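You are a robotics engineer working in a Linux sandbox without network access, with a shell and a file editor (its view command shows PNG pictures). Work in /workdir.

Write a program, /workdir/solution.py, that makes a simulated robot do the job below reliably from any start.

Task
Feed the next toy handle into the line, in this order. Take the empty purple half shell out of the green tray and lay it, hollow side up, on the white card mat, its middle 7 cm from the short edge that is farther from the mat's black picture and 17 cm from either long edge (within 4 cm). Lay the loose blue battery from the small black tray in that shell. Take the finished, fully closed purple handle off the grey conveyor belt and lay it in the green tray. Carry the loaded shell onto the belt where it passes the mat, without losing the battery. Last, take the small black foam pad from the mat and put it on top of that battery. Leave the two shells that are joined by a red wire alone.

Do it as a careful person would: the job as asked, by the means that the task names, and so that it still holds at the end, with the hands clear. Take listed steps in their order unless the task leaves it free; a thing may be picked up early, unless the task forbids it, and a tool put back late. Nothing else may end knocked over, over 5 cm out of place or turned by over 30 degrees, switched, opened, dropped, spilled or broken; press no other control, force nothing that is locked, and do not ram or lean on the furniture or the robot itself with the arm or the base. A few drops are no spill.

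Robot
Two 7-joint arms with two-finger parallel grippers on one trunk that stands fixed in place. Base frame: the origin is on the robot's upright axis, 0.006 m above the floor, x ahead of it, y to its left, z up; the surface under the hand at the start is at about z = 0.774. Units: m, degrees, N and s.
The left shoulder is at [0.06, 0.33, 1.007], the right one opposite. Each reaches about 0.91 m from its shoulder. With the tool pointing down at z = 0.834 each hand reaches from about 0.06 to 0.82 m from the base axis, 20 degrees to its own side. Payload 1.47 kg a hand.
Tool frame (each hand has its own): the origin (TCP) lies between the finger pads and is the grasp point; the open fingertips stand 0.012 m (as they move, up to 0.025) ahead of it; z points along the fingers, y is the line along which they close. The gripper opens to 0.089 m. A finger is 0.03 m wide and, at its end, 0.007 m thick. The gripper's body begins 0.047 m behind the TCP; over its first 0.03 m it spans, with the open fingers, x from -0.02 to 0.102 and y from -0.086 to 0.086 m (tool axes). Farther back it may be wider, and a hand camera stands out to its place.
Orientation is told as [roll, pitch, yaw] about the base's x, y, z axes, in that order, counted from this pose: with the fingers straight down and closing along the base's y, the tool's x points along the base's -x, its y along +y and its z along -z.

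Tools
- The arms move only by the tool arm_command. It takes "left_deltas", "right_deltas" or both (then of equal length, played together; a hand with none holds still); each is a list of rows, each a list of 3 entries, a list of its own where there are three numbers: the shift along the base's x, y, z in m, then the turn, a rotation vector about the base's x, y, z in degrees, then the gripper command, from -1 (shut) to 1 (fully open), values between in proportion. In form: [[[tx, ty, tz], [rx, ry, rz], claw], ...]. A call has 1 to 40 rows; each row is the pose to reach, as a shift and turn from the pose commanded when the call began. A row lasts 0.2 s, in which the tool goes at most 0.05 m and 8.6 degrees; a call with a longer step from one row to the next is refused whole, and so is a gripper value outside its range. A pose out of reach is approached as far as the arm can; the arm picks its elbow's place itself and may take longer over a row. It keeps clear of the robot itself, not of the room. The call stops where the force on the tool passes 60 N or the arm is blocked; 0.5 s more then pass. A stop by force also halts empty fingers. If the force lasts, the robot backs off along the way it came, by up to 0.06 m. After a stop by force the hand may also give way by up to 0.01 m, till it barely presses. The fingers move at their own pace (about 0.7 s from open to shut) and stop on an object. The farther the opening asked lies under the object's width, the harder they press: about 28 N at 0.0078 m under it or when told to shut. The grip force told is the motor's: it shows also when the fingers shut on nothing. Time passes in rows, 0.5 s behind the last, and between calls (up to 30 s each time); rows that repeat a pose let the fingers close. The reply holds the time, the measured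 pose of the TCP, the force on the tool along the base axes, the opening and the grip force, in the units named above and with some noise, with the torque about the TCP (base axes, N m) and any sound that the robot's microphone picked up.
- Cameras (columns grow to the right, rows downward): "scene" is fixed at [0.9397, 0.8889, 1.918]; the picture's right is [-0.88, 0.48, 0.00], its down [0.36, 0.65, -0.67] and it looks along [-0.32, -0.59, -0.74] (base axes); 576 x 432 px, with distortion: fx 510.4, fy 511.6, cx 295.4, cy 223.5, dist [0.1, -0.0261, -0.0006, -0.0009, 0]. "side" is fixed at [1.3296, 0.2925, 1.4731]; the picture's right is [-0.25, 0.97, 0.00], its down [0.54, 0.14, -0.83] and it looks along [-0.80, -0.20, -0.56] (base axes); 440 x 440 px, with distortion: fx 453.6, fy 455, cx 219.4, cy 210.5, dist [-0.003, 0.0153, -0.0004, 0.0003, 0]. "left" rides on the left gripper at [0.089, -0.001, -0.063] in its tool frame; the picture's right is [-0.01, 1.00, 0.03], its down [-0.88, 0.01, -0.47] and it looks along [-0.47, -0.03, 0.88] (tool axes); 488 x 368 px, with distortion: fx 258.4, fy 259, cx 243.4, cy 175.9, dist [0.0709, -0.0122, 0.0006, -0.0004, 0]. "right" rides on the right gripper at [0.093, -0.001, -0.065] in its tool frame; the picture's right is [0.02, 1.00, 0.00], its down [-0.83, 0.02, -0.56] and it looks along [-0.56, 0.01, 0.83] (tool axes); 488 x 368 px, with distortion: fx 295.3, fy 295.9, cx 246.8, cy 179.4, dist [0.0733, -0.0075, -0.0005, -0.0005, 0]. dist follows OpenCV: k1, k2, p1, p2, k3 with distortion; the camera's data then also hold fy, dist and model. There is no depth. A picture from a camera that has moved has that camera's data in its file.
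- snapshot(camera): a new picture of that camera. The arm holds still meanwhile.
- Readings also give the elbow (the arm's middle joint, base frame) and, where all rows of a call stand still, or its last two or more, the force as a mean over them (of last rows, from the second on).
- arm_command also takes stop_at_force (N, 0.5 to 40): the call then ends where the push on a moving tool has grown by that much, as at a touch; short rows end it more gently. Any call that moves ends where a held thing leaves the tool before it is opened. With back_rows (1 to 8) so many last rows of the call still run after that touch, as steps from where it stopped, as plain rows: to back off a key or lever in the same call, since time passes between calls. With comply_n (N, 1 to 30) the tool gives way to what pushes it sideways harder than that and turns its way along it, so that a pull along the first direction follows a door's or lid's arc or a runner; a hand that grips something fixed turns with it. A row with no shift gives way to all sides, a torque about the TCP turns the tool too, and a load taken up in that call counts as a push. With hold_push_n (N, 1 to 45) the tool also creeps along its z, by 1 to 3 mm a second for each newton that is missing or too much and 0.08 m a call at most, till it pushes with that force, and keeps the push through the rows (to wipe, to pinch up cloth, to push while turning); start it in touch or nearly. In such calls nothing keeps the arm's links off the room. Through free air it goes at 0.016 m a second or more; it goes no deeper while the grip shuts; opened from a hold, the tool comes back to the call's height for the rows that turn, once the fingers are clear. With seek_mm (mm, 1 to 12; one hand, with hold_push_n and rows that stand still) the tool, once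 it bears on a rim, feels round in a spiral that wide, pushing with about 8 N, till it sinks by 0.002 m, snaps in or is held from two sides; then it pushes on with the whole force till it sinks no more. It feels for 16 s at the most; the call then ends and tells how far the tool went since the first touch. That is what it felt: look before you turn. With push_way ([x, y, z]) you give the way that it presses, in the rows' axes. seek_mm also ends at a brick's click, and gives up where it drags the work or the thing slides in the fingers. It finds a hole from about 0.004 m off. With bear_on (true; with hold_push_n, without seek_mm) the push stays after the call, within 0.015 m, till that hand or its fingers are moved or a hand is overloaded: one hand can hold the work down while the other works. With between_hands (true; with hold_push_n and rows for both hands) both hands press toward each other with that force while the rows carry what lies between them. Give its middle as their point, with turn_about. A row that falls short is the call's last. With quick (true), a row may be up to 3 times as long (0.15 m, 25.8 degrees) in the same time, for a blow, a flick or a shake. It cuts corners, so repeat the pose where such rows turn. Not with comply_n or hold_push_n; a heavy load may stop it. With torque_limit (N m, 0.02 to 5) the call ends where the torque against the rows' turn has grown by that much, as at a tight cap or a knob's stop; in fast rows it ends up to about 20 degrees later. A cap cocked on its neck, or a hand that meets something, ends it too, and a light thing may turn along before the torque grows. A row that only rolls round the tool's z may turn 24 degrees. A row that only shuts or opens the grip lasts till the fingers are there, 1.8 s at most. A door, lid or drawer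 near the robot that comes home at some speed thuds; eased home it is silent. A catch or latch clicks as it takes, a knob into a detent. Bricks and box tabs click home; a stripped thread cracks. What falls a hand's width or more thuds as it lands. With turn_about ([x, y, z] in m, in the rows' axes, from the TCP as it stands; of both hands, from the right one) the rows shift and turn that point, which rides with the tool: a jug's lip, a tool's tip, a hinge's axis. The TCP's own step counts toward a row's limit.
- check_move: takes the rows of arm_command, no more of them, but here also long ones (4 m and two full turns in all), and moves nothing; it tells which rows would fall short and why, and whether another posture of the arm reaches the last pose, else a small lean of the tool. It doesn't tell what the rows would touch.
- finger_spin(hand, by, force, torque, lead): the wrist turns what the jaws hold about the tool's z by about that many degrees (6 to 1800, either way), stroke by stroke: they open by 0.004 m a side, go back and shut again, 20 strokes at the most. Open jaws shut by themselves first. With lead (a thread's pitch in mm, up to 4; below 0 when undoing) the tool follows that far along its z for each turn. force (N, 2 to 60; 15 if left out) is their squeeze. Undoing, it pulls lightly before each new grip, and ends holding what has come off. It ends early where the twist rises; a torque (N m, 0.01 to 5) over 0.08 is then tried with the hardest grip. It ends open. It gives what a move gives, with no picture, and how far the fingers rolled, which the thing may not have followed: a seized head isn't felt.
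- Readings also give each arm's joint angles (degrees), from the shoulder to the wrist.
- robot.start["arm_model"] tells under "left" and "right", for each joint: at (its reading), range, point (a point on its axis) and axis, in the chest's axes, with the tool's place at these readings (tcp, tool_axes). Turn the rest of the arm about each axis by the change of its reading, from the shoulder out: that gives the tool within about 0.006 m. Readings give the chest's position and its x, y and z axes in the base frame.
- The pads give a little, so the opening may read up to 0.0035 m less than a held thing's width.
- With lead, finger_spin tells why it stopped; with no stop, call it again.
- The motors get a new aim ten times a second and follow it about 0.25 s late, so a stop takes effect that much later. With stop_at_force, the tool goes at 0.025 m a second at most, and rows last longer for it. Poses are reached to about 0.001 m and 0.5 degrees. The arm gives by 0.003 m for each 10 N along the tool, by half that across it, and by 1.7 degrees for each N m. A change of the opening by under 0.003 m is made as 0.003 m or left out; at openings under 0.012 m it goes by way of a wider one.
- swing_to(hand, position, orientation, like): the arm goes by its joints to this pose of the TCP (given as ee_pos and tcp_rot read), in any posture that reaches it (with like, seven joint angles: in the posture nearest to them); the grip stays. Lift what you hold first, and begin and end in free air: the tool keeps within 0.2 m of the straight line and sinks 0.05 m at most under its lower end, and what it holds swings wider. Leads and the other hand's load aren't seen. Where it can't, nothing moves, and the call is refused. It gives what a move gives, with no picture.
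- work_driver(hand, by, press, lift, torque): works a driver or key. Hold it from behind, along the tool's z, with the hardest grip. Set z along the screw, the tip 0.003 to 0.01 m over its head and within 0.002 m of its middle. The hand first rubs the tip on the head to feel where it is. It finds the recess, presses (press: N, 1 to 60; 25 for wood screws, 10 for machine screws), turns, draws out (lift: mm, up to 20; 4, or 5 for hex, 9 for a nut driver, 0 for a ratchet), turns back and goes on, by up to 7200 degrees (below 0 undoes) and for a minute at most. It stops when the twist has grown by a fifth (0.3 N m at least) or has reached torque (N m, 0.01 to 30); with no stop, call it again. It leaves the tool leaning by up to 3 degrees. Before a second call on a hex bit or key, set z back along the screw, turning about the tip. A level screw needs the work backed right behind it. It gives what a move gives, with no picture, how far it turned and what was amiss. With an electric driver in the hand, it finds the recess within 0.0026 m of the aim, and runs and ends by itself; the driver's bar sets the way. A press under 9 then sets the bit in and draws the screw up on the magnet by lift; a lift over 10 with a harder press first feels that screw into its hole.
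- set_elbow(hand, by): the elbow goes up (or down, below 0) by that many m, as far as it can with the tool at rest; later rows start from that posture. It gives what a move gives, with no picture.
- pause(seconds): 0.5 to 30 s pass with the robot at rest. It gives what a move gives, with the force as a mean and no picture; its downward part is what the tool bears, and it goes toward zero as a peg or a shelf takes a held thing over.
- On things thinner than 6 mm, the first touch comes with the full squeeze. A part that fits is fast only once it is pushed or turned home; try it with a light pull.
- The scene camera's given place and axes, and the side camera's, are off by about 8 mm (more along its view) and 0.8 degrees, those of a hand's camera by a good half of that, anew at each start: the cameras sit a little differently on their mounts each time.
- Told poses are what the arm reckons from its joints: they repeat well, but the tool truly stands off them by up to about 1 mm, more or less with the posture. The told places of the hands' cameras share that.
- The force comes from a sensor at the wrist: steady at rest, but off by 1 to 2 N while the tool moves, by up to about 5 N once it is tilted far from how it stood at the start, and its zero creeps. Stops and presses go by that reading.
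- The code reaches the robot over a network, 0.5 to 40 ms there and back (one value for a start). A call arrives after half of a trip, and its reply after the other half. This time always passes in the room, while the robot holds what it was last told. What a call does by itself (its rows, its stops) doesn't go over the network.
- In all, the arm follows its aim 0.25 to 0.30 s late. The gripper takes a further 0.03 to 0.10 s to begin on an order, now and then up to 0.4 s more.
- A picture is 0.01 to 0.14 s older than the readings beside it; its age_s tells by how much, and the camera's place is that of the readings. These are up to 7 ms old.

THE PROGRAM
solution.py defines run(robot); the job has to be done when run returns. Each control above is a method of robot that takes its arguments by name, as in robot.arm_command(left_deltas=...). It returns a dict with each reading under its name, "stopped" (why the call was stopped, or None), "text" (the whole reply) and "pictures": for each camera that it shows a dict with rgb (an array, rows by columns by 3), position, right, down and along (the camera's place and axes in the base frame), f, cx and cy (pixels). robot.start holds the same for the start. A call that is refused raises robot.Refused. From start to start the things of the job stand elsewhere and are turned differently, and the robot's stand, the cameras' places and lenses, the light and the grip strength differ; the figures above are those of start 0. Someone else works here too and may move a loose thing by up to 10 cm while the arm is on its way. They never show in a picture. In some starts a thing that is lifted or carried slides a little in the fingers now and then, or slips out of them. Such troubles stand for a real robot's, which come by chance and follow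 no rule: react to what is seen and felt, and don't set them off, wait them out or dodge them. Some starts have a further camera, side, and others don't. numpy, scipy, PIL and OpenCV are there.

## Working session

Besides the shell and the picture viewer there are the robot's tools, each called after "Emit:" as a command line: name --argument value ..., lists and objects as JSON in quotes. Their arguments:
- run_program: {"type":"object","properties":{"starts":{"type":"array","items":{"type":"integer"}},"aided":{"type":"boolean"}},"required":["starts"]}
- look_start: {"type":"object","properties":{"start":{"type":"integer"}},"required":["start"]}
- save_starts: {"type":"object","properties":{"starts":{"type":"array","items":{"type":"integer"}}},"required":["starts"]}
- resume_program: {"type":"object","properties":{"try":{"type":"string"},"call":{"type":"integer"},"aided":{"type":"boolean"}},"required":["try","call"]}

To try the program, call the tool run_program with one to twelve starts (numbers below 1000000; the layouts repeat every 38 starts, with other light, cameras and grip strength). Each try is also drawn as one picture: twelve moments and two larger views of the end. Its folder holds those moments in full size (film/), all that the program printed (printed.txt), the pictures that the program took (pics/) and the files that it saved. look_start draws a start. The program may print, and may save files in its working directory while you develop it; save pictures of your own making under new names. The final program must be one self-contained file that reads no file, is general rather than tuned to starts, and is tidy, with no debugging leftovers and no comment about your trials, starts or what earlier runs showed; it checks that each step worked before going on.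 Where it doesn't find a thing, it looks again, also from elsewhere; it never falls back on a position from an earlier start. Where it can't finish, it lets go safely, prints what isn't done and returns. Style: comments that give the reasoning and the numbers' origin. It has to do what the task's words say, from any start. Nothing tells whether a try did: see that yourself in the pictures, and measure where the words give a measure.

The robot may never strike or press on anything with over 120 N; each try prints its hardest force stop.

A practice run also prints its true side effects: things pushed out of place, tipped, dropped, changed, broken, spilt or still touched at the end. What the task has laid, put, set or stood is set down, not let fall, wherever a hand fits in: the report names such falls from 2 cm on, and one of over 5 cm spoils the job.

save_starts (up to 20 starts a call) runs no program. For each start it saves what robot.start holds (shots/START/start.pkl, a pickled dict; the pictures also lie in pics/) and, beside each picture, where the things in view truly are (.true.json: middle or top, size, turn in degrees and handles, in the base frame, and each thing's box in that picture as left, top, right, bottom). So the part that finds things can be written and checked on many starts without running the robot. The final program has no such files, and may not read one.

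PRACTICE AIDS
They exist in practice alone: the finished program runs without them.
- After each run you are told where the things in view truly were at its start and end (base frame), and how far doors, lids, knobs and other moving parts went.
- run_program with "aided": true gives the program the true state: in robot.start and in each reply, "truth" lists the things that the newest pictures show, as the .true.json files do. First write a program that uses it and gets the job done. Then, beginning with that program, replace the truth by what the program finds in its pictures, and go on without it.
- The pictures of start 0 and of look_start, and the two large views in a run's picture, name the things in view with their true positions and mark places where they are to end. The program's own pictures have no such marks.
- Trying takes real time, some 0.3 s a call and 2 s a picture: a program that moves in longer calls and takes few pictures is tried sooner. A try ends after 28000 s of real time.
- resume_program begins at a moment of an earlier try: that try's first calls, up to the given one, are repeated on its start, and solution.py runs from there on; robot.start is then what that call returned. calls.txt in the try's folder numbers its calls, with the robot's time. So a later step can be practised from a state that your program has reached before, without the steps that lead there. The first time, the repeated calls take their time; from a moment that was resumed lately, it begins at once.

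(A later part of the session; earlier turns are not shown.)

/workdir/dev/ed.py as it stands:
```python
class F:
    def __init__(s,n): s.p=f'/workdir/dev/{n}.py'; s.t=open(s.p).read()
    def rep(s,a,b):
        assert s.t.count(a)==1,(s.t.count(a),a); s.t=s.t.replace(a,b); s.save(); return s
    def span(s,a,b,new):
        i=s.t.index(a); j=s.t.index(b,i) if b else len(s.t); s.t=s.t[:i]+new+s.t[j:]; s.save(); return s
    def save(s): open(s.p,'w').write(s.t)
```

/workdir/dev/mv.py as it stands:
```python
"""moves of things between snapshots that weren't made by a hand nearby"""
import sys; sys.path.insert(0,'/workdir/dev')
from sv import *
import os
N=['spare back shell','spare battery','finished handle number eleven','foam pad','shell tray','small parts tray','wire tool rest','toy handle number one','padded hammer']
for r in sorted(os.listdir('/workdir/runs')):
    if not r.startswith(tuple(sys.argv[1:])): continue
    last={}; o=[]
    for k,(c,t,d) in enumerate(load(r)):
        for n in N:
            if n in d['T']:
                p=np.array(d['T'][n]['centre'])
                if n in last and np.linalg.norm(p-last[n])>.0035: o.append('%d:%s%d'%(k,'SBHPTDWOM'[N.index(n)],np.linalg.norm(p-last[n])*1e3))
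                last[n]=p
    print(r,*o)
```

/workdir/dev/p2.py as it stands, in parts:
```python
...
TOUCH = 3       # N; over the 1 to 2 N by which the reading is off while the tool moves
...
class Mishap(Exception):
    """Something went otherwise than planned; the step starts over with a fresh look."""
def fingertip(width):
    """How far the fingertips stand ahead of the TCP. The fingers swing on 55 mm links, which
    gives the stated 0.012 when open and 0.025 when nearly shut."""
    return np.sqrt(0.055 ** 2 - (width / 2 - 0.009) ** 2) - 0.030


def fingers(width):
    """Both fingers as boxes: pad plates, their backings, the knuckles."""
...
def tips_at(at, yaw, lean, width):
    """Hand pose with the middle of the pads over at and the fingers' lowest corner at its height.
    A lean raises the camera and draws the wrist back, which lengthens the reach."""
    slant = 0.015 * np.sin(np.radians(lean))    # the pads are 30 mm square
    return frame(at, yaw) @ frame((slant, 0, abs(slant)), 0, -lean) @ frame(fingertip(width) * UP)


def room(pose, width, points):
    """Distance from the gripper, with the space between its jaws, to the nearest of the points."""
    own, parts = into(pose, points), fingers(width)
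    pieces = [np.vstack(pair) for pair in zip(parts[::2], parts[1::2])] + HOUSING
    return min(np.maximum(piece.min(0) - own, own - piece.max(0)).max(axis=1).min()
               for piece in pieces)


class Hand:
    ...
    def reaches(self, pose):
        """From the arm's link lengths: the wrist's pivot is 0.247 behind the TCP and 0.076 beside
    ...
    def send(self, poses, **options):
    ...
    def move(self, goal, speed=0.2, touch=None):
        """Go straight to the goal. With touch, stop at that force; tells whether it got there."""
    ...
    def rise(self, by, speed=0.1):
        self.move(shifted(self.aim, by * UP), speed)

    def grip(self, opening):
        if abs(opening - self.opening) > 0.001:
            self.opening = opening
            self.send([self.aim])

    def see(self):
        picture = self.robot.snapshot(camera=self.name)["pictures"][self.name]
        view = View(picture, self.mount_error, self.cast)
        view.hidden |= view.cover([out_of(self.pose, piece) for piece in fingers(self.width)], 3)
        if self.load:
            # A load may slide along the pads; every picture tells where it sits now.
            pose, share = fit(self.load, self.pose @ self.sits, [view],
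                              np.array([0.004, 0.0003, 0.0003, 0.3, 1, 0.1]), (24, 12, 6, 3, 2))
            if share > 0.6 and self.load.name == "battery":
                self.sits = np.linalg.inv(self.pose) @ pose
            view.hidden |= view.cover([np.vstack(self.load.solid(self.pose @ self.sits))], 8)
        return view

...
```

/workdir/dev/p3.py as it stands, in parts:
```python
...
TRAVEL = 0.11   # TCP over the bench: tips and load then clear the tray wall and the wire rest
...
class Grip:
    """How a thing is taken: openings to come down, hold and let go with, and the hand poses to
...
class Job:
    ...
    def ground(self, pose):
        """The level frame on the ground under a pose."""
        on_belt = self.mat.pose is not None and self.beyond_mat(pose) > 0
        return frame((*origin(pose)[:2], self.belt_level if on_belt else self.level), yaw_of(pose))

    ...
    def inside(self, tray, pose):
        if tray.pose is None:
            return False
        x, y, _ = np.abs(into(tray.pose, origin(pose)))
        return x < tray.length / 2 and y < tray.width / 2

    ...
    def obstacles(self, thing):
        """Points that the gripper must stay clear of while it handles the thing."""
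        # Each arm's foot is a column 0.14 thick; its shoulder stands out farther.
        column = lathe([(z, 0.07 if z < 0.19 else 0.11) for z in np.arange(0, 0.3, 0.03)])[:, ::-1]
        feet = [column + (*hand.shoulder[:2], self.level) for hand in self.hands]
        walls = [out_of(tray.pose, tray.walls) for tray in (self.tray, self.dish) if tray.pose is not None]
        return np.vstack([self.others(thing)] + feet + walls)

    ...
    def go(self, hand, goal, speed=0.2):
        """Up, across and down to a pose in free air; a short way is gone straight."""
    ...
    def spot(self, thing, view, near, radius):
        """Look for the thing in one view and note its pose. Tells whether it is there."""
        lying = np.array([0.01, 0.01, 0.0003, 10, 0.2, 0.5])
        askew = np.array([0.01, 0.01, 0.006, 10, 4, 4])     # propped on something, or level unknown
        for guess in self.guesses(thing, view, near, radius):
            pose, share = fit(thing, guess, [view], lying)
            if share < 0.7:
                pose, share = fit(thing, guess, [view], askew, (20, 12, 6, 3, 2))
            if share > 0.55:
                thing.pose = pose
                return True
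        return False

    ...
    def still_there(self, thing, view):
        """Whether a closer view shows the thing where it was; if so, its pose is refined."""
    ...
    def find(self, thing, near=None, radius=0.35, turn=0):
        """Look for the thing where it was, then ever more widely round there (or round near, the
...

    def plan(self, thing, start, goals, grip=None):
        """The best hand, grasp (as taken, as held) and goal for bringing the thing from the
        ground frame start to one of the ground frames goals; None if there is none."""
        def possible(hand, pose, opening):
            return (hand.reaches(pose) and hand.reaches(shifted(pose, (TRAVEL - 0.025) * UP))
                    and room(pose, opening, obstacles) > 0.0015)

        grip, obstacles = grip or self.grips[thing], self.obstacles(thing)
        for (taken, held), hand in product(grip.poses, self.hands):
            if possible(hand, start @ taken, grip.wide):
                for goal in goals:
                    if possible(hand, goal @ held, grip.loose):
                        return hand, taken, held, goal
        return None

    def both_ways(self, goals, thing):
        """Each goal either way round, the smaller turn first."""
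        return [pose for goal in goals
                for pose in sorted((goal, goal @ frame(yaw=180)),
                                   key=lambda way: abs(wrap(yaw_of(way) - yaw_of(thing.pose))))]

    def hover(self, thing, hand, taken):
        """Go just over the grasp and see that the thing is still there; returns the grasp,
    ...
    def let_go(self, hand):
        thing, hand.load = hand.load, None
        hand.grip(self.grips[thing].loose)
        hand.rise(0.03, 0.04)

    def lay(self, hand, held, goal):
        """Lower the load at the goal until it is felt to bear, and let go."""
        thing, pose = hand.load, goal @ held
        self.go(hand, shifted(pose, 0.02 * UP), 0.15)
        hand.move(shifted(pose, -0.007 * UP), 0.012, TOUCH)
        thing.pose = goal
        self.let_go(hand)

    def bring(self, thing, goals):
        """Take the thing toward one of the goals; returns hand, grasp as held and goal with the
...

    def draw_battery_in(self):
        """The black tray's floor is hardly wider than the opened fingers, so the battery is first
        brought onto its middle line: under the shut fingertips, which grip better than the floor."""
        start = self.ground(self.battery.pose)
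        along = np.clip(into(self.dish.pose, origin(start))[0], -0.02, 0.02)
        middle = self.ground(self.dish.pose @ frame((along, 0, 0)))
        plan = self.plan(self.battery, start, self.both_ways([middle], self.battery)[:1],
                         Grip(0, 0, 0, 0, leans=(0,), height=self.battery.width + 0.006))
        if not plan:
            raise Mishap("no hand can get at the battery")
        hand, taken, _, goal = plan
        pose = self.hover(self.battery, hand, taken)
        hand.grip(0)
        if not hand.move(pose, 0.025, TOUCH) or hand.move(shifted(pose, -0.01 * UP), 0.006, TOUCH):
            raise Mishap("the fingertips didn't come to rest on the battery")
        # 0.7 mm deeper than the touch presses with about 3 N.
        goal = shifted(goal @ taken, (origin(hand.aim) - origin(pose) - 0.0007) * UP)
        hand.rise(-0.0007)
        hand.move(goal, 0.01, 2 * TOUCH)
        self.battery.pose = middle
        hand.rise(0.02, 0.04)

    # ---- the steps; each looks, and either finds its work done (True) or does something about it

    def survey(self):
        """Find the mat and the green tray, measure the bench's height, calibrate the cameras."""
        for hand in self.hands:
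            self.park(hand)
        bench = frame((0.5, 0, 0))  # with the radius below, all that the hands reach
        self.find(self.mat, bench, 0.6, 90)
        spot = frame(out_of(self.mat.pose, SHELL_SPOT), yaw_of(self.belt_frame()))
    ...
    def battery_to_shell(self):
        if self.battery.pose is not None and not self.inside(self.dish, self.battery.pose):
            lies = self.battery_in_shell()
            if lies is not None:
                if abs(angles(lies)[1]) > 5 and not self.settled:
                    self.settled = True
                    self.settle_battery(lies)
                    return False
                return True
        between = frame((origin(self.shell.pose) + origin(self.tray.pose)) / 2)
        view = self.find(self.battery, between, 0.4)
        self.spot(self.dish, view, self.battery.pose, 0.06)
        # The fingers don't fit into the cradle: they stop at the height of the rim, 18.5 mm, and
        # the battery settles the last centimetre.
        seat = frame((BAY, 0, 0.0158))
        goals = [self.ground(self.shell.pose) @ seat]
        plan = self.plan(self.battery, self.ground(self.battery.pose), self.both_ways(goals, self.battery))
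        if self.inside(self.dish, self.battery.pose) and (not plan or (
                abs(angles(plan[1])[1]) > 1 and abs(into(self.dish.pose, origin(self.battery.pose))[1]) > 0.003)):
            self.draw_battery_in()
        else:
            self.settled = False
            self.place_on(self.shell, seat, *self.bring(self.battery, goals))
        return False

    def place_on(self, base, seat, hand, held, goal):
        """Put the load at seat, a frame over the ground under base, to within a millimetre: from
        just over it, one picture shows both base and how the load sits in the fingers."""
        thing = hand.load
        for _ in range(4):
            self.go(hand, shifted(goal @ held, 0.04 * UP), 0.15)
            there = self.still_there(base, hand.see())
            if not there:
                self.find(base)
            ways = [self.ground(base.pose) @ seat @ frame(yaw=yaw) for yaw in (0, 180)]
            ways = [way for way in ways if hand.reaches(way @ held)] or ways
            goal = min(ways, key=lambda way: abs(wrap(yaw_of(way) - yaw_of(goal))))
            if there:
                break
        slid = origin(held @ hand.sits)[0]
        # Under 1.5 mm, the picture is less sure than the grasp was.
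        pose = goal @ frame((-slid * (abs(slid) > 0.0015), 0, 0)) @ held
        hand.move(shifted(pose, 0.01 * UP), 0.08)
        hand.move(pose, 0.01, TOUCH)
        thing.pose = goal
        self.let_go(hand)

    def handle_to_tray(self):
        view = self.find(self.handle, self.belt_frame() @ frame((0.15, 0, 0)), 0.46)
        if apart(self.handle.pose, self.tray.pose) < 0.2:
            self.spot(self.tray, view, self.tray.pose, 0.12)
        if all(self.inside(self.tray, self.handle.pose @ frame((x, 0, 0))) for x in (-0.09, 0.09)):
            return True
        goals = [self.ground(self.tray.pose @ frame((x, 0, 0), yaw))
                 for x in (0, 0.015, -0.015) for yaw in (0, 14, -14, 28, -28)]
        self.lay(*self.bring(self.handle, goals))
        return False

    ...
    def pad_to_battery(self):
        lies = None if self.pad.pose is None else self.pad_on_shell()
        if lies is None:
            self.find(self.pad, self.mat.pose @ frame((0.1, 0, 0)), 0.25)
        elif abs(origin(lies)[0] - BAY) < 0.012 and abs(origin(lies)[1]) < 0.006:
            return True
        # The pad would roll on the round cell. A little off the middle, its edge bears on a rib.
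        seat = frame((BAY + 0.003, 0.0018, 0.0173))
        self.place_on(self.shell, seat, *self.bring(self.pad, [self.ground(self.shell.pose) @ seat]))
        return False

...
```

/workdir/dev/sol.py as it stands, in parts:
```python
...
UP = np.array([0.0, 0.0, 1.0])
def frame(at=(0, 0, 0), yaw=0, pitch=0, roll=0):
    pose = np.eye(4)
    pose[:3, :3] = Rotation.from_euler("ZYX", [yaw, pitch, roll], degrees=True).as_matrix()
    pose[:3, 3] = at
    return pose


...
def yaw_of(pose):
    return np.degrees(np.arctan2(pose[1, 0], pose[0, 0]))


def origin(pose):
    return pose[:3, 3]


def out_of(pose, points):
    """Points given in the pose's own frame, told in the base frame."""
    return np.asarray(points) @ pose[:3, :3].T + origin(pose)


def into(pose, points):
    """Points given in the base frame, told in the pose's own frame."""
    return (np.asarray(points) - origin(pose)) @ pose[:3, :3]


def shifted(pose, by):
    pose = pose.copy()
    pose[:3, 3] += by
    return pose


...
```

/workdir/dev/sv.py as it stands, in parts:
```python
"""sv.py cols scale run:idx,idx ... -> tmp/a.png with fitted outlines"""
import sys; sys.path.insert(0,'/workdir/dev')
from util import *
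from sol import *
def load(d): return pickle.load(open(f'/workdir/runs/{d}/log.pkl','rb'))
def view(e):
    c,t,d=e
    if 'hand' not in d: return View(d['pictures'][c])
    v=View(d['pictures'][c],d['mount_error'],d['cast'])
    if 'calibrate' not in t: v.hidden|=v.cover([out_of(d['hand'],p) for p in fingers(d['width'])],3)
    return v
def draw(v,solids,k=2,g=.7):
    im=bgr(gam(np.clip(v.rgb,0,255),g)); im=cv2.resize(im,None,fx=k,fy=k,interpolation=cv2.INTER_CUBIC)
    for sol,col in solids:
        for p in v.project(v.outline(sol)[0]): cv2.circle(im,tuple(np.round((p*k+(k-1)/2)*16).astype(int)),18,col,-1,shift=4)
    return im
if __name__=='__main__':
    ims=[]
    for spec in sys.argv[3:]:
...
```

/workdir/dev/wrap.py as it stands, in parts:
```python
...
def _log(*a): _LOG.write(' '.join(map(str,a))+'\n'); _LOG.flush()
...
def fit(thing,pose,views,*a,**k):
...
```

```bash
cd /workdir; dev/lg 018_start1005 92,135; echo; dev/lg 018_start1003 222,262; python3 dev/mv.py 018 | cut -c1-200 | head -60
```

```text
 r 108.1 n 4 [.4108 .0349 .9654] [-1 0 0] w .0461 .0 F [.2 -.2 -.2] 
 r 109.5 n 2 [.4107 .0349 .9652] [-1 0 0] w .0887 .1 F [.0 -.2 -.1] 
snap 14 right shell_to_mat/find/look
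 search shell .84 [.399 .022] .64 [.399 .135] .32 [.489 .022]
 fit shell q .98 [.3985 .0232 .7894] [179.2 -2.5 . ] err [ 1.9 -.2 .1] .2
KEY STEP shell_to_mat True t 109.5
 r 111.3 n 6 [.4053 -.1371 .9857] [0 0 0] w .0887 .0 F [-.2 .0 -.2] 
snap 15 right battery_to_shell/find/wide_views/look
 search battery .44 [ .385 -.092] .29 [ .361 -.091] .19 [ .409 -.091]
 r 112.9 n 4 [.3715 -.0826 .9062] [5 0 0] w .0887 .1 F [-.1 .0 -.3] 
snap 16 right battery_to_shell/find/look
 search battery .63 [ .384 -.092] .38 [ .36 -.091] .28 [ .407 -.091]
 fit battery q .95 [ .3811 -.0923 .7796] [-.7 . . ] err [-.9 .6 -.4] .3
 search black tray .60 [ .407 -.105] .21 [ .362 -.144]
 fit black tray q .90 [ .4093 -.1073 .7886] [.4 . . ] err [-.7 .7 -.4] .4
 r 114.1 n 3 [.3813 -.0926 .8616] [-1 0 0] w .0887 .1 F [-.1 .1 -.1] 
snap 17 right battery_to_shell/draw_battery_in/hover
 fit battery q .95 [ .381 -.092 .7797] [-.7 . . ] err [-1. 1. -.3] .3
 r 115.8 n 2 [.3812 -.0926 .8616] [-1 0 0] w .0 16.8 F [.0 .2 -.1] 
 r 118.5 n 11 [.3815 -.092 .8167] [-1 0 0] w .0 17.3 F [-.2 .1 -.2] T 
 r 120.8 n 10 [.3814 -.0917 .8108] [-1 0 0] w .0 15.1 F [.1 .0 .3] T TOUCH
 r 121.7 n 2 [.3816 -.0917 .8107] [-1 0 0] w .0 14.5 F [-.2 -.2 2.4] 
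 r 124.3 n 10 [.3895 -.1078 .8104] [0 0 0] w .0 16.8 F [.0 .1 -.4] T 
 r 125.7 n 4 [.3896 -.1076 .8299] [0 0 0] w .0 17.0 F [-.2 .1 -.3] 
 r 126.9 n 3 [.3768 -.0974 .9068] [0 0 0] w .0 17.1 F [-.1 -.1 -.3] 
 r 128.4 n 2 [.377 -.0974 .9068] [0 0 0] w .0887 .0 F [-.1 -.2 -.2] 
snap 18 right battery_to_shell/find/look
 search battery .60 [ .384 -.092] .37 [ .36 -.091] .26 [ .409 -.092]
 fit battery q .96 [ .3809 -.092 .7796] [-.7 . -. ] err [-1.1 .9 -.4] .3
 search black tray .60 [ .413 -.105] .24 [ .368 -.143]
 fit black tray q .85 [ .4092 -.1071 .7886] [.3 . . ] err [-.8 .9 -.4] .3
 r 129.7 n 3 [.3805 -.0926 .8621] [-1 0 0] w .0887 .0 F [.1 .0 -.1] 
snap 19 right battery_to_shell/draw_battery_in/hover
 fit battery q .94 [ .3809 -.092 .7796] [-.8 . . ] err [-1.1 1. -.4] .2
 r 131.3 n 2 [.3805 -.0927 .8622] [-1 0 0] w .0 11.5 F [.0 .2 .0] 
 r 134.1 n 11 [.3811 -.0923 .8172] [-1 0 0] w .0 11.8 F [.1 -.1 -.3] T 
 r 136.4 n 10 [.381 -.0921 .811] [-1 0 0] w .0 15.2 F [-.2 .0 .3] T TOUCH
 r 137.3 n 2 [.381 -.0921 .8109] [-1 0 0] w .0 15.6 F [-.1 .0 2.3] 
 r 139.9 n 10 [.3888 -.1079 .81] [0 0 0] w .0 12.0 F [-.2 -.1 -.1] T 
 r 141.3 n 4 [.3885 -.1076 .8303] [0 0 0] w .0 11.8 F [.0 .2 -.5] 
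 r 142.5 n 3 [.3767 -.0969 .9068] [0 0 0] w .0 11.9 F [.0 .0 -.3] 
 r 144.1 n 2 [.3767 -.0969 .9069] [0 0 0] w .0887 .2 F [.0 -.1 .1] 
snap 20 right battery_to_shell/find/look
 search battery .62 [ .384 -.095] .39 [ .36 -.096] .30 [ .407 -.096]

snap 29 left pad_to_battery/find/wide_views/look
 block 1 .64 [.503 .318] .37 [.427 .259] .32 [.519 .272]
 l 248.7 n 10 [.5149 .318 .8996] [-65 0 0] w .0888 .1 F [.5 -.1 -.5] 
snap 30 left pad_to_battery/find/look
 l 252.0 n 13 [.4995 .3289 .8935] [25 0 0] w .0888 .1 F [.5 .1 -.2] 
snap 31 left pad_to_battery/find/spot_pad/look
 block 2 .48 [.501 .317] .22 [.516 .274] .18 [.524 .286]
 l 255.6 n 13 [.5011 .317 .8909] [115 0 0] w .0888 .1 F [.2 .2 -.2] 
 l 256.6 n 2 [.5006 .3175 .8528] [115 0 0] w .0888 .0 F [.4 .0 -.1] 
snap 32 left pad_to_battery/bring/take/hover
 block 1 .32 [.499 .318] .27 [.505 .277] .24 [.519 .281]
 l 258.0 n 2 [.5005 .3176 .8529] [115 0 0] w .0405 .1 F [.5 -.2 -.1] 
 l 259.0 n 2 [.5004 .3176 .8489] [115 0 0] w .0405 .1 F [.3 .1 -.4] 
 l 261.6 n 10 [.5006 .3171 .8074] [115 0 0] w .0405 .1 F [.4 .1 -.3] T 
 l 263.0 n 2 [.5007 .317 .8089] [115 0 0] w .0053 5.4 F [.4 .2 .5] 
 l 264.3 n 2 [.5009 .3169 .8077] [115 0 0] w .0405 .0 F [.8 .2 -.4] 
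KEY PRINT Trying again: the fingers didn't close on the pad
 l 266.1 n 6 [.5006 .3174 .8904] [115 0 0] w .0405 .1 F [.4 .1 -.2] 
 l 270.1 n 17 [.7229 .3211 .9629] [ 8 -15 0] w .0405 .1 F [.8 .1 -.5] 
 l 271.5 n 2 [.7227 .3213 .9627] [ 8 -15 0] w .0888 .0 F [.6 .4 -.3] 
snap 33 left pad_to_battery/pad_on_shell/find/look
 search shell .78 [.734 .309] .27 [.723 .395] .27 [.749 .223]
 fit shell q .91 [.7341 .3091 .7944] [97.8 -2.5 -. ] err [ 2.3 -1.4 .1] -.2
 block 1
 fit pad q .00 [.7325 .3208 .7999] [97.8 -2.5 -. ] err [ -95.3 -212.1 13.9] -17.3
 fit pad q .24 [.6552 .4019 .8 ] [99.4 -.1 -.2] err [ 11. -176.6 14. ] -15.7
 fit pad q .31 [.654 .4306 .8001] [85.3 -. -.2] err [ 37.5 -187.7 14.1] -29.9
 fit pad q .10 [.6598 .4152 .8 ] [68.6 . -.2] err [ 21. -186.4 14. ] -46.5
 LIES pad_on_shell False
 l 274.6 n 12 [.5135 .3171 .8998] [-65 0 0] w .0888 .0 F [.3 .1 -.4] 
snap 34 left pad_to_battery/find/look
 l 277.9 n 13 [.4974 .3281 .893] [25 0 0] w .0888 .0 F [1.1 .0 -.3] 
snap 35 left pad_to_battery/find/spot_pad/look
 block 2 .50 [.502 .317] .25 [.516 .274] .16 [.504 .374]
 l 281.3 n 13 [.5011 .3176 .8903] [115 0 0] w .0888 .1 F [.7 .1 -.3] 
 l 282.3 n 2 [.5009 .3176 .8526] [115 0 0] w .0888 .1 F [.7 .4 -.4] 
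snap 36 left pad_to_battery/bring/take/hover
 block 1 .39 [.5 .319] .25 [.519 .281] .17 [.486 .278]
 l 283.8 n 2 [.5013 .3177 .853] [115 0 0] w .04 .0 F [.6 .5 -.3] 
 l 284.7 n 2 [.5015 .3176 .8489] [115 0 0] w .04 .1 F [.7 .1 -.3] 
 l 287.3 n 10 [.5013 .3177 .808] [115 0 0] w .04 .1 F [.5 .1 -.3] T 
018_start1000 13:S54 15:S352 19:B7 21:B4 23:B133 24:B55 28:H480 31:S349 31:B364 36:P309 37:P40
018_start1001 12:S30 14:S362 18:B133 19:B54 23:H600 26:S372 26:B367 31:P289 32:P40
018_start1002 12:S55 14:S362 18:B10 20:B139 21:B54 25:H515 44:S348 44:B355 49:P324 50:P39
018_start1003 12:S55 14:S357 18:B11 20:B135 21:B54 25:H580 28:S359 28:B359 37:P235 38:P40
018_start1004 12:S54 14:S385 18:B135 19:B52 23:H602 26:S349 26:B343 31:P302 32:P40
018_start1005 12:S55 14:S354 22:B4 24:B3
```

```bash
cd /workdir; cat dev/x1.py; grep -n "11[245]\.[0-9]" runs/018_start1005/calls.txt | cut -c1-150; grep -h -A3 "pad_to_battery/bring/take/hover" runs/018*/log.txt >/dev/null; for s in 0 1 2 3 4; do awk '/pad_to_battery\/bring/{f=1} f&&/ w 0.00/{for(i=1;i<NF;i++) if($i=="w") printf "%s/%s ",$(i+1),$(i+2)}' runs/018_start100$s/log.txt; echo; done; sed -n '/snap 25/,/KEY STEP handle/p' runs/018_start1002/log.txt | grep -v '^  [lr] ' | cut -c1-130 | head -40
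```

```text
def _run(robot):
    robot.start={**robot.pause(seconds=0.5)}
    h=Hand(robot,'left'); z0=.774
    def show(tag):
        h.see(); t=_T['spare battery']; d=_T['small parts tray']; _log('KEY',tag,t['centre'],t['yaw'],t['tilt'],'dish',d['centre'],d['yaw'],d['tilt'],'tip',np.round(out_of(h.pose,(0,0,-fingertip(0))),4),_LAST['left_wrist_force'])
    h.grip(0); show('start')
    for mode,sg in (('push',-1),('push',1),('deep',-1),('deep',1)):
        b=_T['spare battery']['centre']
        P=tips_at((b[0],b[1]-sg*.002,z0+.014),0,0,0)
        h.move(shifted(P,.006*UP),.05); h.move(shifted(P,-.003*UP),.006,2); show('touch')
        if mode=='push':
            h.send([shifted(h.aim,(0,sg*.002*k,0)) for k in range(10)],hold_push_n=3); show('push')
        else:
            h.rise(-.001); show('press')
            for k in range(5):
                h.move(shifted(h.aim,(0,sg*.004,0)),0.01); show('roll')
        h.rise(0.01,0.02); show('up'); robot.pause(seconds=2); show('up')
75:75 112.9 s arm_command
76:76 112.9 s snapshot
77:77 114.1 s arm_command
78:78 114.2 s snapshot
79:79 115.8 s arm_command
0.0084/3.0 0.0084/2.8 0.0084/2.2 0.0084/2.2 0.0084/2.1 
0.0087/1.9 0.0084/1.7 0.0084/2.4 0.0084/2.1 0.0084/2.2 
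0.009/2.1 0.0086/2.4 0.0086/2.3 0.0086/2.2 0.0086/1.5 
0.0053/5.4 0.0085/2.1 0.0085/2.4 0.0085/1.8 0.0085/1.9 0.0085/2.3 
0.0084/2.3 0.0084/2.0 0.0084/1.8 0.0084/1.9 0.0084/2.6 
snap 25 left handle_to_tray/find/look
    search handle 0.63 [ 0.45  -0.278] 0.31 [ 0.536 -0.285] 0.26 [ 0.364 -0.27 ]
    fit handle q 0.43 [ 0.4537 -0.2789  0.8026] [176.3  -2.5  -0.1] err [ 4.   0.2 -0.4] 178.3
    fit handle q 0.47 [ 0.452  -0.2789  0.7997] [176.5   0.4  -0.6] err [ 2.3  0.  -3.3] 178.5
    fit handle q 0.38 [ 0.5293 -0.2872  0.8032] [170.1  -2.5   0.2] err [79.8 -5.6  0.2] 172.1
    fit handle q 0.35 [ 0.5334 -0.288   0.7954] [169.9   1.4  -0.1] err [83.9 -6.2 -7.6] 171.9
snap 26 scene handle_to_tray/find/wide_views/fixed_views
    search handle 0.42 [ 0.461 -0.274] 0.41 [0.387 0.186] 0.38 [0.402 0.078]
snap 27 left handle_to_tray/find/look
    search handle 0.63 [ 0.45  -0.278] 0.31 [ 0.536 -0.285] 0.25 [ 0.364 -0.27 ]
    fit handle q 0.43 [ 0.455  -0.2793  0.8026] [176.6  -2.5  -0.1] err [ 5.3 -0.2 -0.4] 178.6
    fit handle q 0.47 [ 0.4514 -0.279   0.8003] [176.7   1.8  -0.4] err [ 1.7 -0.  -2.7] 178.7
    fit handle q 0.34 [ 0.5327 -0.2887  0.803 ] [168.9  -2.5   0.3] err [83.3 -6.9 -0. ] 170.9
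    fit handle q 0.29 [ 0.532  -0.2883  0.7957] [169.    0.7   0.2] err [82.6 -6.6 -7.3] 171.0
snap 28 side handle_to_tray/find/wide_views/fixed_views
    search handle 0.72 [ 0.454 -0.285] 0.48 [0.398 0.078] 0.29 [ 0.54  -0.296]
snap 29 left handle_to_tray/find/look
    search handle 0.62 [ 0.454 -0.278] 0.30 [ 0.54  -0.285] 0.28 [ 0.368 -0.27 ]
    fit handle q 0.46 [ 0.4547 -0.2795  0.8029] [176.8  -2.5  -0.1] err [ 5.  -0.5 -0.1] 178.8
    fit handle q 0.49 [ 0.4528 -0.2794  0.8053] [176.9  -0.3   0.1] err [ 3.1 -0.4  2.3] 178.9
    fit handle q 0.35 [ 0.5347 -0.2895  0.8031] [168.5  -2.5   0.3] err [85.4 -7.6  0.1] 170.5
    fit handle q 0.35 [ 0.5387 -0.289   0.7962] [168.7   0.5   1.6] err [89.3 -7.  -6.8] 170.7
    fit handle q 0.21 [ 0.3715 -0.271   0.8031] [-3.6 -2.5 -0.1] err [-78.4   5.2   0.1] -1.6
    fit handle q 0.29 [ 0.3743 -0.2775  0.7916] [ 3.2  0.8 -1.8] err [-75.4  -1.3 -11.4] 5.2
snap 30 left handle_to_tray/find/look
    search handle 0.61 [ 0.45  -0.278] 0.31 [ 0.536 -0.285]
    fit handle q 0.43 [ 0.4509 -0.2792  0.8028] [176.8  -2.5  -0.1] err [ 1.2 -0.2 -0.2] 178.8
    fit handle q 0.48 [ 0.4516 -0.2789  0.7937] [176.6   1.3   0.1] err [ 1.8  0.1 -9.3] 178.6
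    fit handle q 0.21 [ 0.536  -0.2898  0.8029] [169.   -2.5   0.3] err [86.6 -7.9 -0.1] 171.0
    fit handle q 0.25 [ 0.5342 -0.2892  0.7963] [168.    1.3   0.9] err [84.8 -7.4 -6.7] 170.0
snap 31 left handle_to_tray/find/wide_views/look
    search handle 0.63 [ 0.454 -0.278] 0.30 [ 0.54  -0.285] 0.28 [ 0.368 -0.27 ]
snap 32 left handle_to_tray/find/look
    search handle 0.62 [ 0.45  -0.278] 0.31 [ 0.536 -0.285] 0.25 [ 0.364 -0.27 ]
    fit handle q 0.45 [ 0.4541 -0.2792  0.8026] [176.6  -2.5  -0.1] err [ 4.4 -0.2 -0.4] 178.6
    fit handle q 0.50 [ 0.4516 -0.2792  0.8008] [176.7   1.6  -1. ] err [ 1.9 -0.2 -2.2] 178.7
    fit handle q 0.34 [ 0.5289 -0.2877  0.8032] [169.5  -2.5   0.2] err [79.4 -6.   0.2] 171.5
    fit handle q 0.35 [ 0.531  -0.2881  0.7956] [168.6   3.    0.6] err [81.6 -6.3 -7.4] 170.6
snap 33 left handle_to_tray/find/look
    search handle 0.62 [ 0.45  -0.278] 0.31 [ 0.536 -0.285]
```

```bash
cd /workdir; cat > dev/x1.py <<'EOF'
def _run(robot):
    robot.start={**robot.pause(seconds=0.5)}
    h=Hand(robot,'right'); z0=.773
    def show(tag):
        h.see(); t=_T['spare battery']; d=_T['small parts tray']; _log('KEY',tag,t['centre'],t['yaw'],t['tilt'],'dish',d['centre'],d['yaw'],'tip',np.round(out_of(h.pose,(0,0,-fingertip(h.width))),4),_LAST['right_wrist_force'],h.width)
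    for w,press,sg in ((0,.0007,-1),(.007,0,-1),(.007,0,1),(.007,.0007,-1),(.007,.0007,1),(.009,-.0003,-1),(.009,-.0003,1),(0,.0015,-1)):
        h.grip(w); b=_T['spare battery']['centre']
        P=tips_at((b[0],b[1],z0+.014),0,0,w)
        h.move(shifted(P,.006*UP),.05); h.move(shifted(P,-.005*UP),.006,3); _log('KEY ---',w,press)
        h.rise(-press); show('press')
        for k in range(3):
            h.move(shifted(h.aim,(0,sg*.005,0)),0.01,6); show('roll')
        h.rise(0.01,0.02); show('up')
def _judge(s): pass
EOF
dev/mk wrap x1
```

```text
1102 dev/sol.py
```

Emit:
resume_program --try "018_start1005" --call 77 --aided true

```text
start 1005: the program ran to its end; ended at 202 s after 102 calls; force stops 0; side effects: none; picture: runs/019_start1005/film.png
truly, at the start (base frame, m): spare back shell middle [0.357, -0.384, 0.78], turned 89.0 degrees; card mat top [0.401, 0.212, 0.772], turned -91.0 degrees; spare battery middle [0.382, -0.093, 0.78], turned -91.0 degrees; finished handle number eleven middle [0.744, 0.065, 0.787], turned -48.0 degrees; shell tray top [0.373, -0.326, 0.773], turned 89.0 degrees; conveyor belt top [0.723, 0.151, 0.77], turned -93.0 degrees; foam pad middle [0.448, 0.303, 0.778]; start button middle [0.394, -0.489, 0.838], slid to -0.0 (shut 0.0, open 0.004); stop button middle [0.392, -0.529, 0.838], slid to -0.0 (shut 0.0, open 0.004); reset button middle [0.442, -0.567, 0.838], slid to -0.0 (shut 0.0, open 0.004); shell tray middle [0.373, -0.326, 0.793], turned 89.0 degrees; toy handle number one power button middle [0.424, 0.138, 0.795], slid to -0.0 (shut 0.0, open 0.001); toy handle number one mode button middle [0.409, 0.138, 0.795], slid to -0.0 (shut 0.0, open 0.001); toy handle number one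 plus button middle [0.395, 0.137, 0.794], slid to -0.0 (shut 0.0, open 0.001); toy handle number one minus button middle [0.382, 0.137, 0.794], slid to -0.0 (shut 0.0, open 0.001); speed dial middle [0.39, -0.584, 0.844], turned to 0.0 degrees (shut -90.0, open 90.0)
truly, at the end (base frame, m): spare back shell middle [0.4, 0.023, 0.78], turned 89.0 degrees; card mat top [0.401, 0.212, 0.772], turned -91.0 degrees; spare battery middle [0.382, -0.108, 0.78], turned -91.0 degrees; finished handle number eleven middle [0.744, 0.065, 0.787], turned -48.0 degrees; shell tray top [0.373, -0.326, 0.773], turned 89.0 degrees; conveyor belt top [0.723, 0.151, 0.77], turned -93.0 degrees; foam pad middle [0.448, 0.303, 0.778]; small parts tray middle [0.41, -0.108, 0.78], turned -90.0 degrees; wire tool rest middle [0.422, -0.186, 0.798], turned -91.0 degrees; crumpled wad of tape middle [0.28, -0.038, 0.774], turned -131.0 degrees; crumpled wad of tape middle [0.244, -0.033, 0.773], turned -18.0 degrees; shell tray middle [0.373, -0.326, 0.793], turned 89.0 degrees; toy handle number one minus button middle [0.382, 0.137, 0.794], slid to -0.0 (shut 0.0, open 0.001); toy handle number one plus button middle [0.395, 0.137, 0.794], slid to -0.0 (shut 0.0, open 0.001); front shell middle [0.402, 0.137, 0.784], turned -88.0 degrees; toy handle number one mode button middle [0.409, 0.138, 0.795], slid to -0.0 (shut 0.0, open 0.001)
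truly, parts that move: start button slides from 0 (shut) to 4 (open) mm: -0 at the start, -0 to -0 on the way, -0 at the end; stop button slides from 0 (shut) to 4 (open) mm: -0 at the start, -0 to -0 on the way, -0 at the end; reset button slides from 0 (shut) to 4 (open) mm: -0 at the start, -0 to -0 on the way, -0 at the end; toy handle number one power button slides from 0 (shut) to 1 (open) mm: -0 at the start, -0 to -0 on the way, -0 at the end; toy handle number one mode button slides from 0 (shut) to 1 (open) mm: -0 at the start, -0 to -0 on the way, -0 at the end; toy handle number one plus button slides from 0 (shut) to 1 (open) mm: -0 at the start, -0 to -0 on the way, -0 at the end; toy handle number one minus button slides from 0 (shut) to 1 (open) mm: -0 at the start, -0 to -0 on the way, -0 at the end; speed dial turns from -90 (shut) to 90 (open) degrees: 0 at the start, 0 to 0 on the way, 0 at the end
```

```bash
cd /workdir; grep KEY runs/019*/log.txt | sed -E 's/KEY //; s/, / /g; s/ +/ /g; s/\b0\././g'
```

```text
--- 0 .0007
press [.382 -.093 .78] -91.0 0 dish [.41 -.108 .78] -90.0 tip [ .3823 -.093 .7865] [-.5 -.6 2.2] .0
roll [.382 -.095 .78] -91.0 20 dish [.41 -.108 .78] -90.0 tip [ .3822 -.098 .7871] [-.2 -.2 2.7] .0
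roll [.382 -.098 .78] -91.0 42 dish [.41 -.108 .78] -90.0 tip [ .3821 -.1033 .7867] [-.1 .0 2.7] .0
roll [.382 -.1 .78] -91.0 60 dish [.41 -.108 .78] -90.0 tip [ .3817 -.1081 .7857] [-1.7 -1.7 4.7] .0
up [.382 -.1 .78] -91.0 60 dish [.41 -.108 .78] -90.0 tip [ .3819 -.1078 .7958] [.1 -.1 -.3] .0
--- .007 0
press [.382 -.1 .78] -90.0 60 dish [.41 -.108 .78] -90.0 tip [ .3823 -.0997 .785 ] [.0 .0 -.3] .0081
roll [.383 -.104 .78] -90.0 61 dish [.41 -.108 .78] -90.0 tip [ .3821 -.1052 .7855] [.0 .2 -.1] .0081
roll [.382 -.109 .78] -90.0 61 dish [.41 -.108 .78] -90.0 tip [ .3819 -.1098 .7851] [-.1 1.0 1.7] .0081
roll [.383 -.113 .78] -90.0 61 dish [.41 -.108 .78] -90.0 tip [ .3821 -.1149 .7854] [.0 1.0 1.9] .0081
up [.382 -.114 .78] -90.0 60 dish [.41 -.108 .78] -90.0 tip [ .3822 -.1149 .7944] [.0 -.1 -.1] .0081
--- .007 0
press [.382 -.114 .78] -90.0 59 dish [.41 -.108 .78] -90.0 tip [ .382 -.1138 .7847] [-.1 .1 .3] .0081
roll [.382 -.109 .78] -90.0 30 dish [.41 -.108 .78] -90.0 tip [ .382 -.1085 .7849] [.0 -.1 .2] .0081
roll [.382 -.104 .78] -90.0 30 dish [.41 -.108 .78] -90.0 tip [ .382 -.1031 .7848] [.1 -.3 1.8] .0081
roll [.382 -.1 .78] -89.0 29 dish [.41 -.108 .78] -90.0 tip [ .3819 -.0993 .785 ] [-.1 -.5 .5] .0081
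up [.382 -.1 .78] -89.0 30 dish [.41 -.108 .78] -90.0 tip [ .3827 -.0986 .7945] [-.1 -.1 -.3] .0081
--- .007 .0007
press [.382 -.1 .78] -90.0 30 dish [.41 -.108 .78] -90.0 tip [ .3827 -.0998 .7845] [-.2 -.2 2.5] .0081
roll [.382 -.104 .78] -90.0 31 dish [.41 -.108 .78] -90.0 tip [ .3822 -.1046 .7845] [.0 1.3 2.3] .0084
roll [.381 -.109 .78] -90.0 30 dish [.41 -.108 .78] -90.0 tip [ .3817 -.1092 .7841] [-.6 1.2 3.0] .0084
roll [.382 -.114 .78] -90.0 30 dish [.41 -.108 .78] -90.0 tip [ .3822 -.1147 .7845] [-.1 .9 2.2] .0084
up [.381 -.115 .78] -90.0 30 dish [.41 -.108 .78] -90.0 tip [ .3823 -.1149 .7936] [.0 .0 -.3] .0081
--- .007 .0007
press [.381 -.115 .78] -90.0 30 dish [.41 -.108 .78] -90.0 tip [ .3812 -.1145 .7845] [-.2 -.2 2.1] .0081
roll [.381 -.111 .78] -90.0 30 dish [.41 -.108 .78] -90.0 tip [ .3812 -.1106 .7844] [.0 -1.4 3.3] .0084
roll [.382 -.106 .78] -90.0 30 dish [.41 -.108 .78] -90.0 tip [ .3814 -.1055 .7843] [-.2 -1.5 3.1] .0084
roll [.382 -.101 .78] -90.0 30 dish [.41 -.108 .78] -90.0 tip [ .3812 -.1008 .7844] [.0 -1.6 3.1] .0084
up [.381 -.101 .78] -90.0 30 dish [.41 -.108 .78] -90.0 tip [ .381 -.0999 .7941] [-.1 .1 -.2] .0081
--- .009 -.0003
press [.381 -.101 .78] -90.0 30 dish [.41 -.108 .78] -90.0 tip [ .3812 -.1008 .7846] [.1 -.2 .1] .0081
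roll [.382 -.105 .78] -90.0 31 dish [.41 -.108 .78] -90.0 tip [ .3815 -.1056 .7851] [-.1 .1 .0] .0081
roll [.382 -.109 .78] -90.0 34 dish [.41 -.108 .78] -90.0 tip [ .3814 -.1104 .7856] [-.1 1.2 2.4] .0081
roll [.382 -.111 .78] -90.0 55 dish [.41 -.108 .78] -90.0 tip [ .3813 -.1153 .7865] [-1.1 .2 3.9] .0081
up [.382 -.112 .78] -90.0 60 dish [.41 -.108 .78] -90.0 tip [ .3813 -.1158 .7946] [-.3 -.1 -.1] .0081
--- .009 -.0003
press [.382 -.112 .78] -90.0 59 dish [.41 -.108 .78] -90.0 tip [ .3824 -.1116 .7846] [-.3 -.3 .0] .0081
roll [.381 -.108 .78] -90.0 60 dish [.41 -.108 .78] -90.0 tip [ .3816 -.107 .7848] [-.4 .0 .1] .0081
roll [.382 -.104 .78] -91.0 51 dish [.41 -.108 .78] -90.0 tip [ .3824 -.1014 .7859] [.9 -.7 2.5] .0081
roll [.382 -.101 .78] -91.0 30 dish [.41 -.108 .78] -90.0 tip [ .3825 -.0964 .7865] [-.4 -.3 2.5] .0081
up [.382 -.101 .78] -91.0 30 dish [.41 -.108 .78] -90.0 tip [ .3828 -.0966 .7951] [-.1 .2 -.2] .0081
--- 0 .0015
press [.382 -.101 .78] -91.0 30 dish [.41 -.108 .78] -90.0 tip [ .3821 -.1013 .7864] [-.3 -.5 2.3] .0
roll [.382 -.103 .78] -91.0 49 dish [.41 -.108 .78] -90.0 tip [ .3823 -.1062 .7868] [-1.0 .2 4.4] .0
roll [.382 -.106 .78] -91.0 69 dish [.41 -.108 .78] -90.0 tip [ .3824 -.1111 .7866] [-1.3 .3 4.9] .0
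roll [.382 -.108 .78] -91.0 88 dish [.41 -.108 .78] -90.0 tip [ .3819 -.116 .7859] [-.8 -1.0 2.8] .0
up [.382 -.108 .78] -91.0 90 dish [.41 -.108 .78] -90.0 tip [ .3823 -.1158 .7949] [-.1 .0 -.3] .0
```

```bash
cd /workdir/dev; python3 - <<'EOF'
from ed import F
p=F('p2')
p.span('    def grip(self','    def see(','''    def grip(self, opening):
        if abs(opening - self.opening) > 0.001:
            self.opening = opening
            self.send([self.aim])
            if self.width < opening - 0.001:    # the fingers overshoot before they settle
                self.send([self.aim])

''')
p=F('p3')
p.span('''            pose, share = fit(thing, guess, [view], lying)''','''            if share > 0.55:
                thing.pose = pose
                return True''','''            # The footprint may not tell the ends apart; the outline does.
            ways = [guess, frame(origin(guess), yaw_of(guess) + 180, thing.pitch)]
            share = 0
            for leeway, way in product((lying, askew), ways[:thing.period // 180]):
                other, other_share = fit(thing, way, [view], leeway)
                if other_share >= share:
                    pose, share = other, other_share
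                if share > 0.75:
                    break
''')
p.span('    def draw_battery_in(','    # ---- the steps','''    def draw_battery_in(self):
        """The black tray's floor is hardly wider than the opened fingers, so the battery is first
        slid onto its middle line, with its back caught in the gap between the fingertips."""
        along, across, _ = into(self.dish.pose, origin(self.battery.pose))
        middle = self.ground(self.dish.pose @ frame((along, 0, 0)))
        grip = Grip(0.007, 0.007, 0.007, 0.007, leans=(0,), height=self.battery.width + 0.006)
        plan = self.plan(self.battery, self.ground(self.battery.pose),
                         self.both_ways([middle], self.battery)[:1], grip)
        if not plan:
            raise Mishap("no hand can get at the battery")
        hand, taken, _, goal = plan
        # More than 15 mm off the middle line, the outer finger would land on the tray's rim.
        inward = (np.clip(across, -0.015, 0.015) - across) * middle[:3, 1]
        pose = shifted(self.hover(self.battery, hand, taken), inward)
        hand.grip(grip.wide)
        if not hand.move(pose, 0.025, TOUCH) or hand.move(shifted(pose, -0.012 * UP), 0.006, TOUCH):
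            raise Mishap("the fingertips didn't come to rest on the battery")
        hand.rise(-0.0007)  # by the arm's give, a press of some 2 N
        hand.move(shifted(goal @ taken, (origin(hand.aim) - origin(pose)) * UP), 0.01, 2 * TOUCH)
        self.battery.pose = middle
        hand.rise(0.02, 0.04)

''')
p.span('''        plan = self.plan(self.battery, self.ground(self.battery.pose), self.both_ways(goals''','''            self.draw_battery_in()''','''        if self.inside(self.dish, self.battery.pose) and not self.plan(
                self.battery, self.ground(self.battery.pose), self.both_ways(goals, self.battery),
                Grip(0.014, 0.021, 0, 0.017, leans=(0,))):
''')
p.rep("self.place_on(self.shell, seat, *self.bring(self.battery, goals))","self.place_in_shell(*self.bring(self.battery, goals))")
p.rep("self.place_on(self.shell, seat, *self.bring(self.pad, [self.ground(self.shell.pose) @ seat]))","self.place_in_shell(*self.bring(self.pad, [self.ground(self.shell.pose) @ seat]))")
p.span('    def place_on(','    def handle_to_tray','''    def home_in(self, base, hand, held, goal, over):
        """Carry the load to that far over its goal in base and see that base is still there; if
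        not, follow it. Returns the goal, brought up to date."""
        seat, thing = np.linalg.inv(self.ground(base.pose)) @ goal, hand.load
        for _ in range(3):
            self.go(hand, shifted(goal @ held, over * UP), 0.15)
            if self.still_there(base, hand.see()):
                return self.ground(base.pose) @ seat
            self.find(base)
            seats = [way for way in (seat, seat @ frame(yaw=180)) if self.possible(
                thing, hand, self.ground(base.pose) @ way @ held, self.grips[thing].loose)]
            if not seats:
                break
            seat, goal = seats[0], self.ground(base.pose) @ seats[0]
        raise Mishap(f"the {base.name} was moved")

    def place_in_shell(self, hand, held, goal):
        """Put the load at its goal in the shell, to within a millimetre: from just over it, one
        picture shows both the shell and how the load sits in the fingers."""
        thing, goal = hand.load, self.home_in(self.shell, hand, held, goal, 0.04)
        slid = origin(held @ hand.sits)[0]
        # Under 1.5 mm, the picture is less sure than the grasp was.
        pose = goal @ frame((-slid * (abs(slid) > 0.0015), 0, 0)) @ held
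        hand.move(shifted(pose, 0.01 * UP), 0.08)
        hand.move(pose, 0.01, TOUCH)
        thing.pose = goal
        self.let_go(hand)

''')
p.rep('''        self.lay(*self.bring(self.handle, goals))
''','''        hand, held, goal = self.bring(self.handle, goals)
        if self.inside(self.tray, goal):
            goal = self.home_in(self.tray, hand, held, goal, TRAVEL - 0.025)
        self.lay(hand, held, goal)
''')
p.span('    def plan(self','    def both_ways','''    def possible(self, thing, hand, pose, opening):
        return (hand.reaches(pose) and hand.reaches(shifted(pose, (TRAVEL - 0.025) * UP))
                and room(pose, opening, self.obstacles(thing)) > 0.0015)

    def plan(self, thing, start, goals, grip=None):
        """The best hand, grasp (as taken, as held) and goal for bringing the thing from the
        ground frame start to one of the ground frames goals; None if there is none."""
        grip = grip or self.grips[thing]
        for (taken, held), hand in product(grip.poses, self.hands):
            if self.possible(thing, hand, start @ taken, grip.wide):
                for goal in goals:
                    if self.possible(thing, hand, goal @ held, grip.loose):
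                        return hand, taken, held, goal
        return None

''')
EOF
./mk wrap
```

```text
1119 dev/sol.py
```

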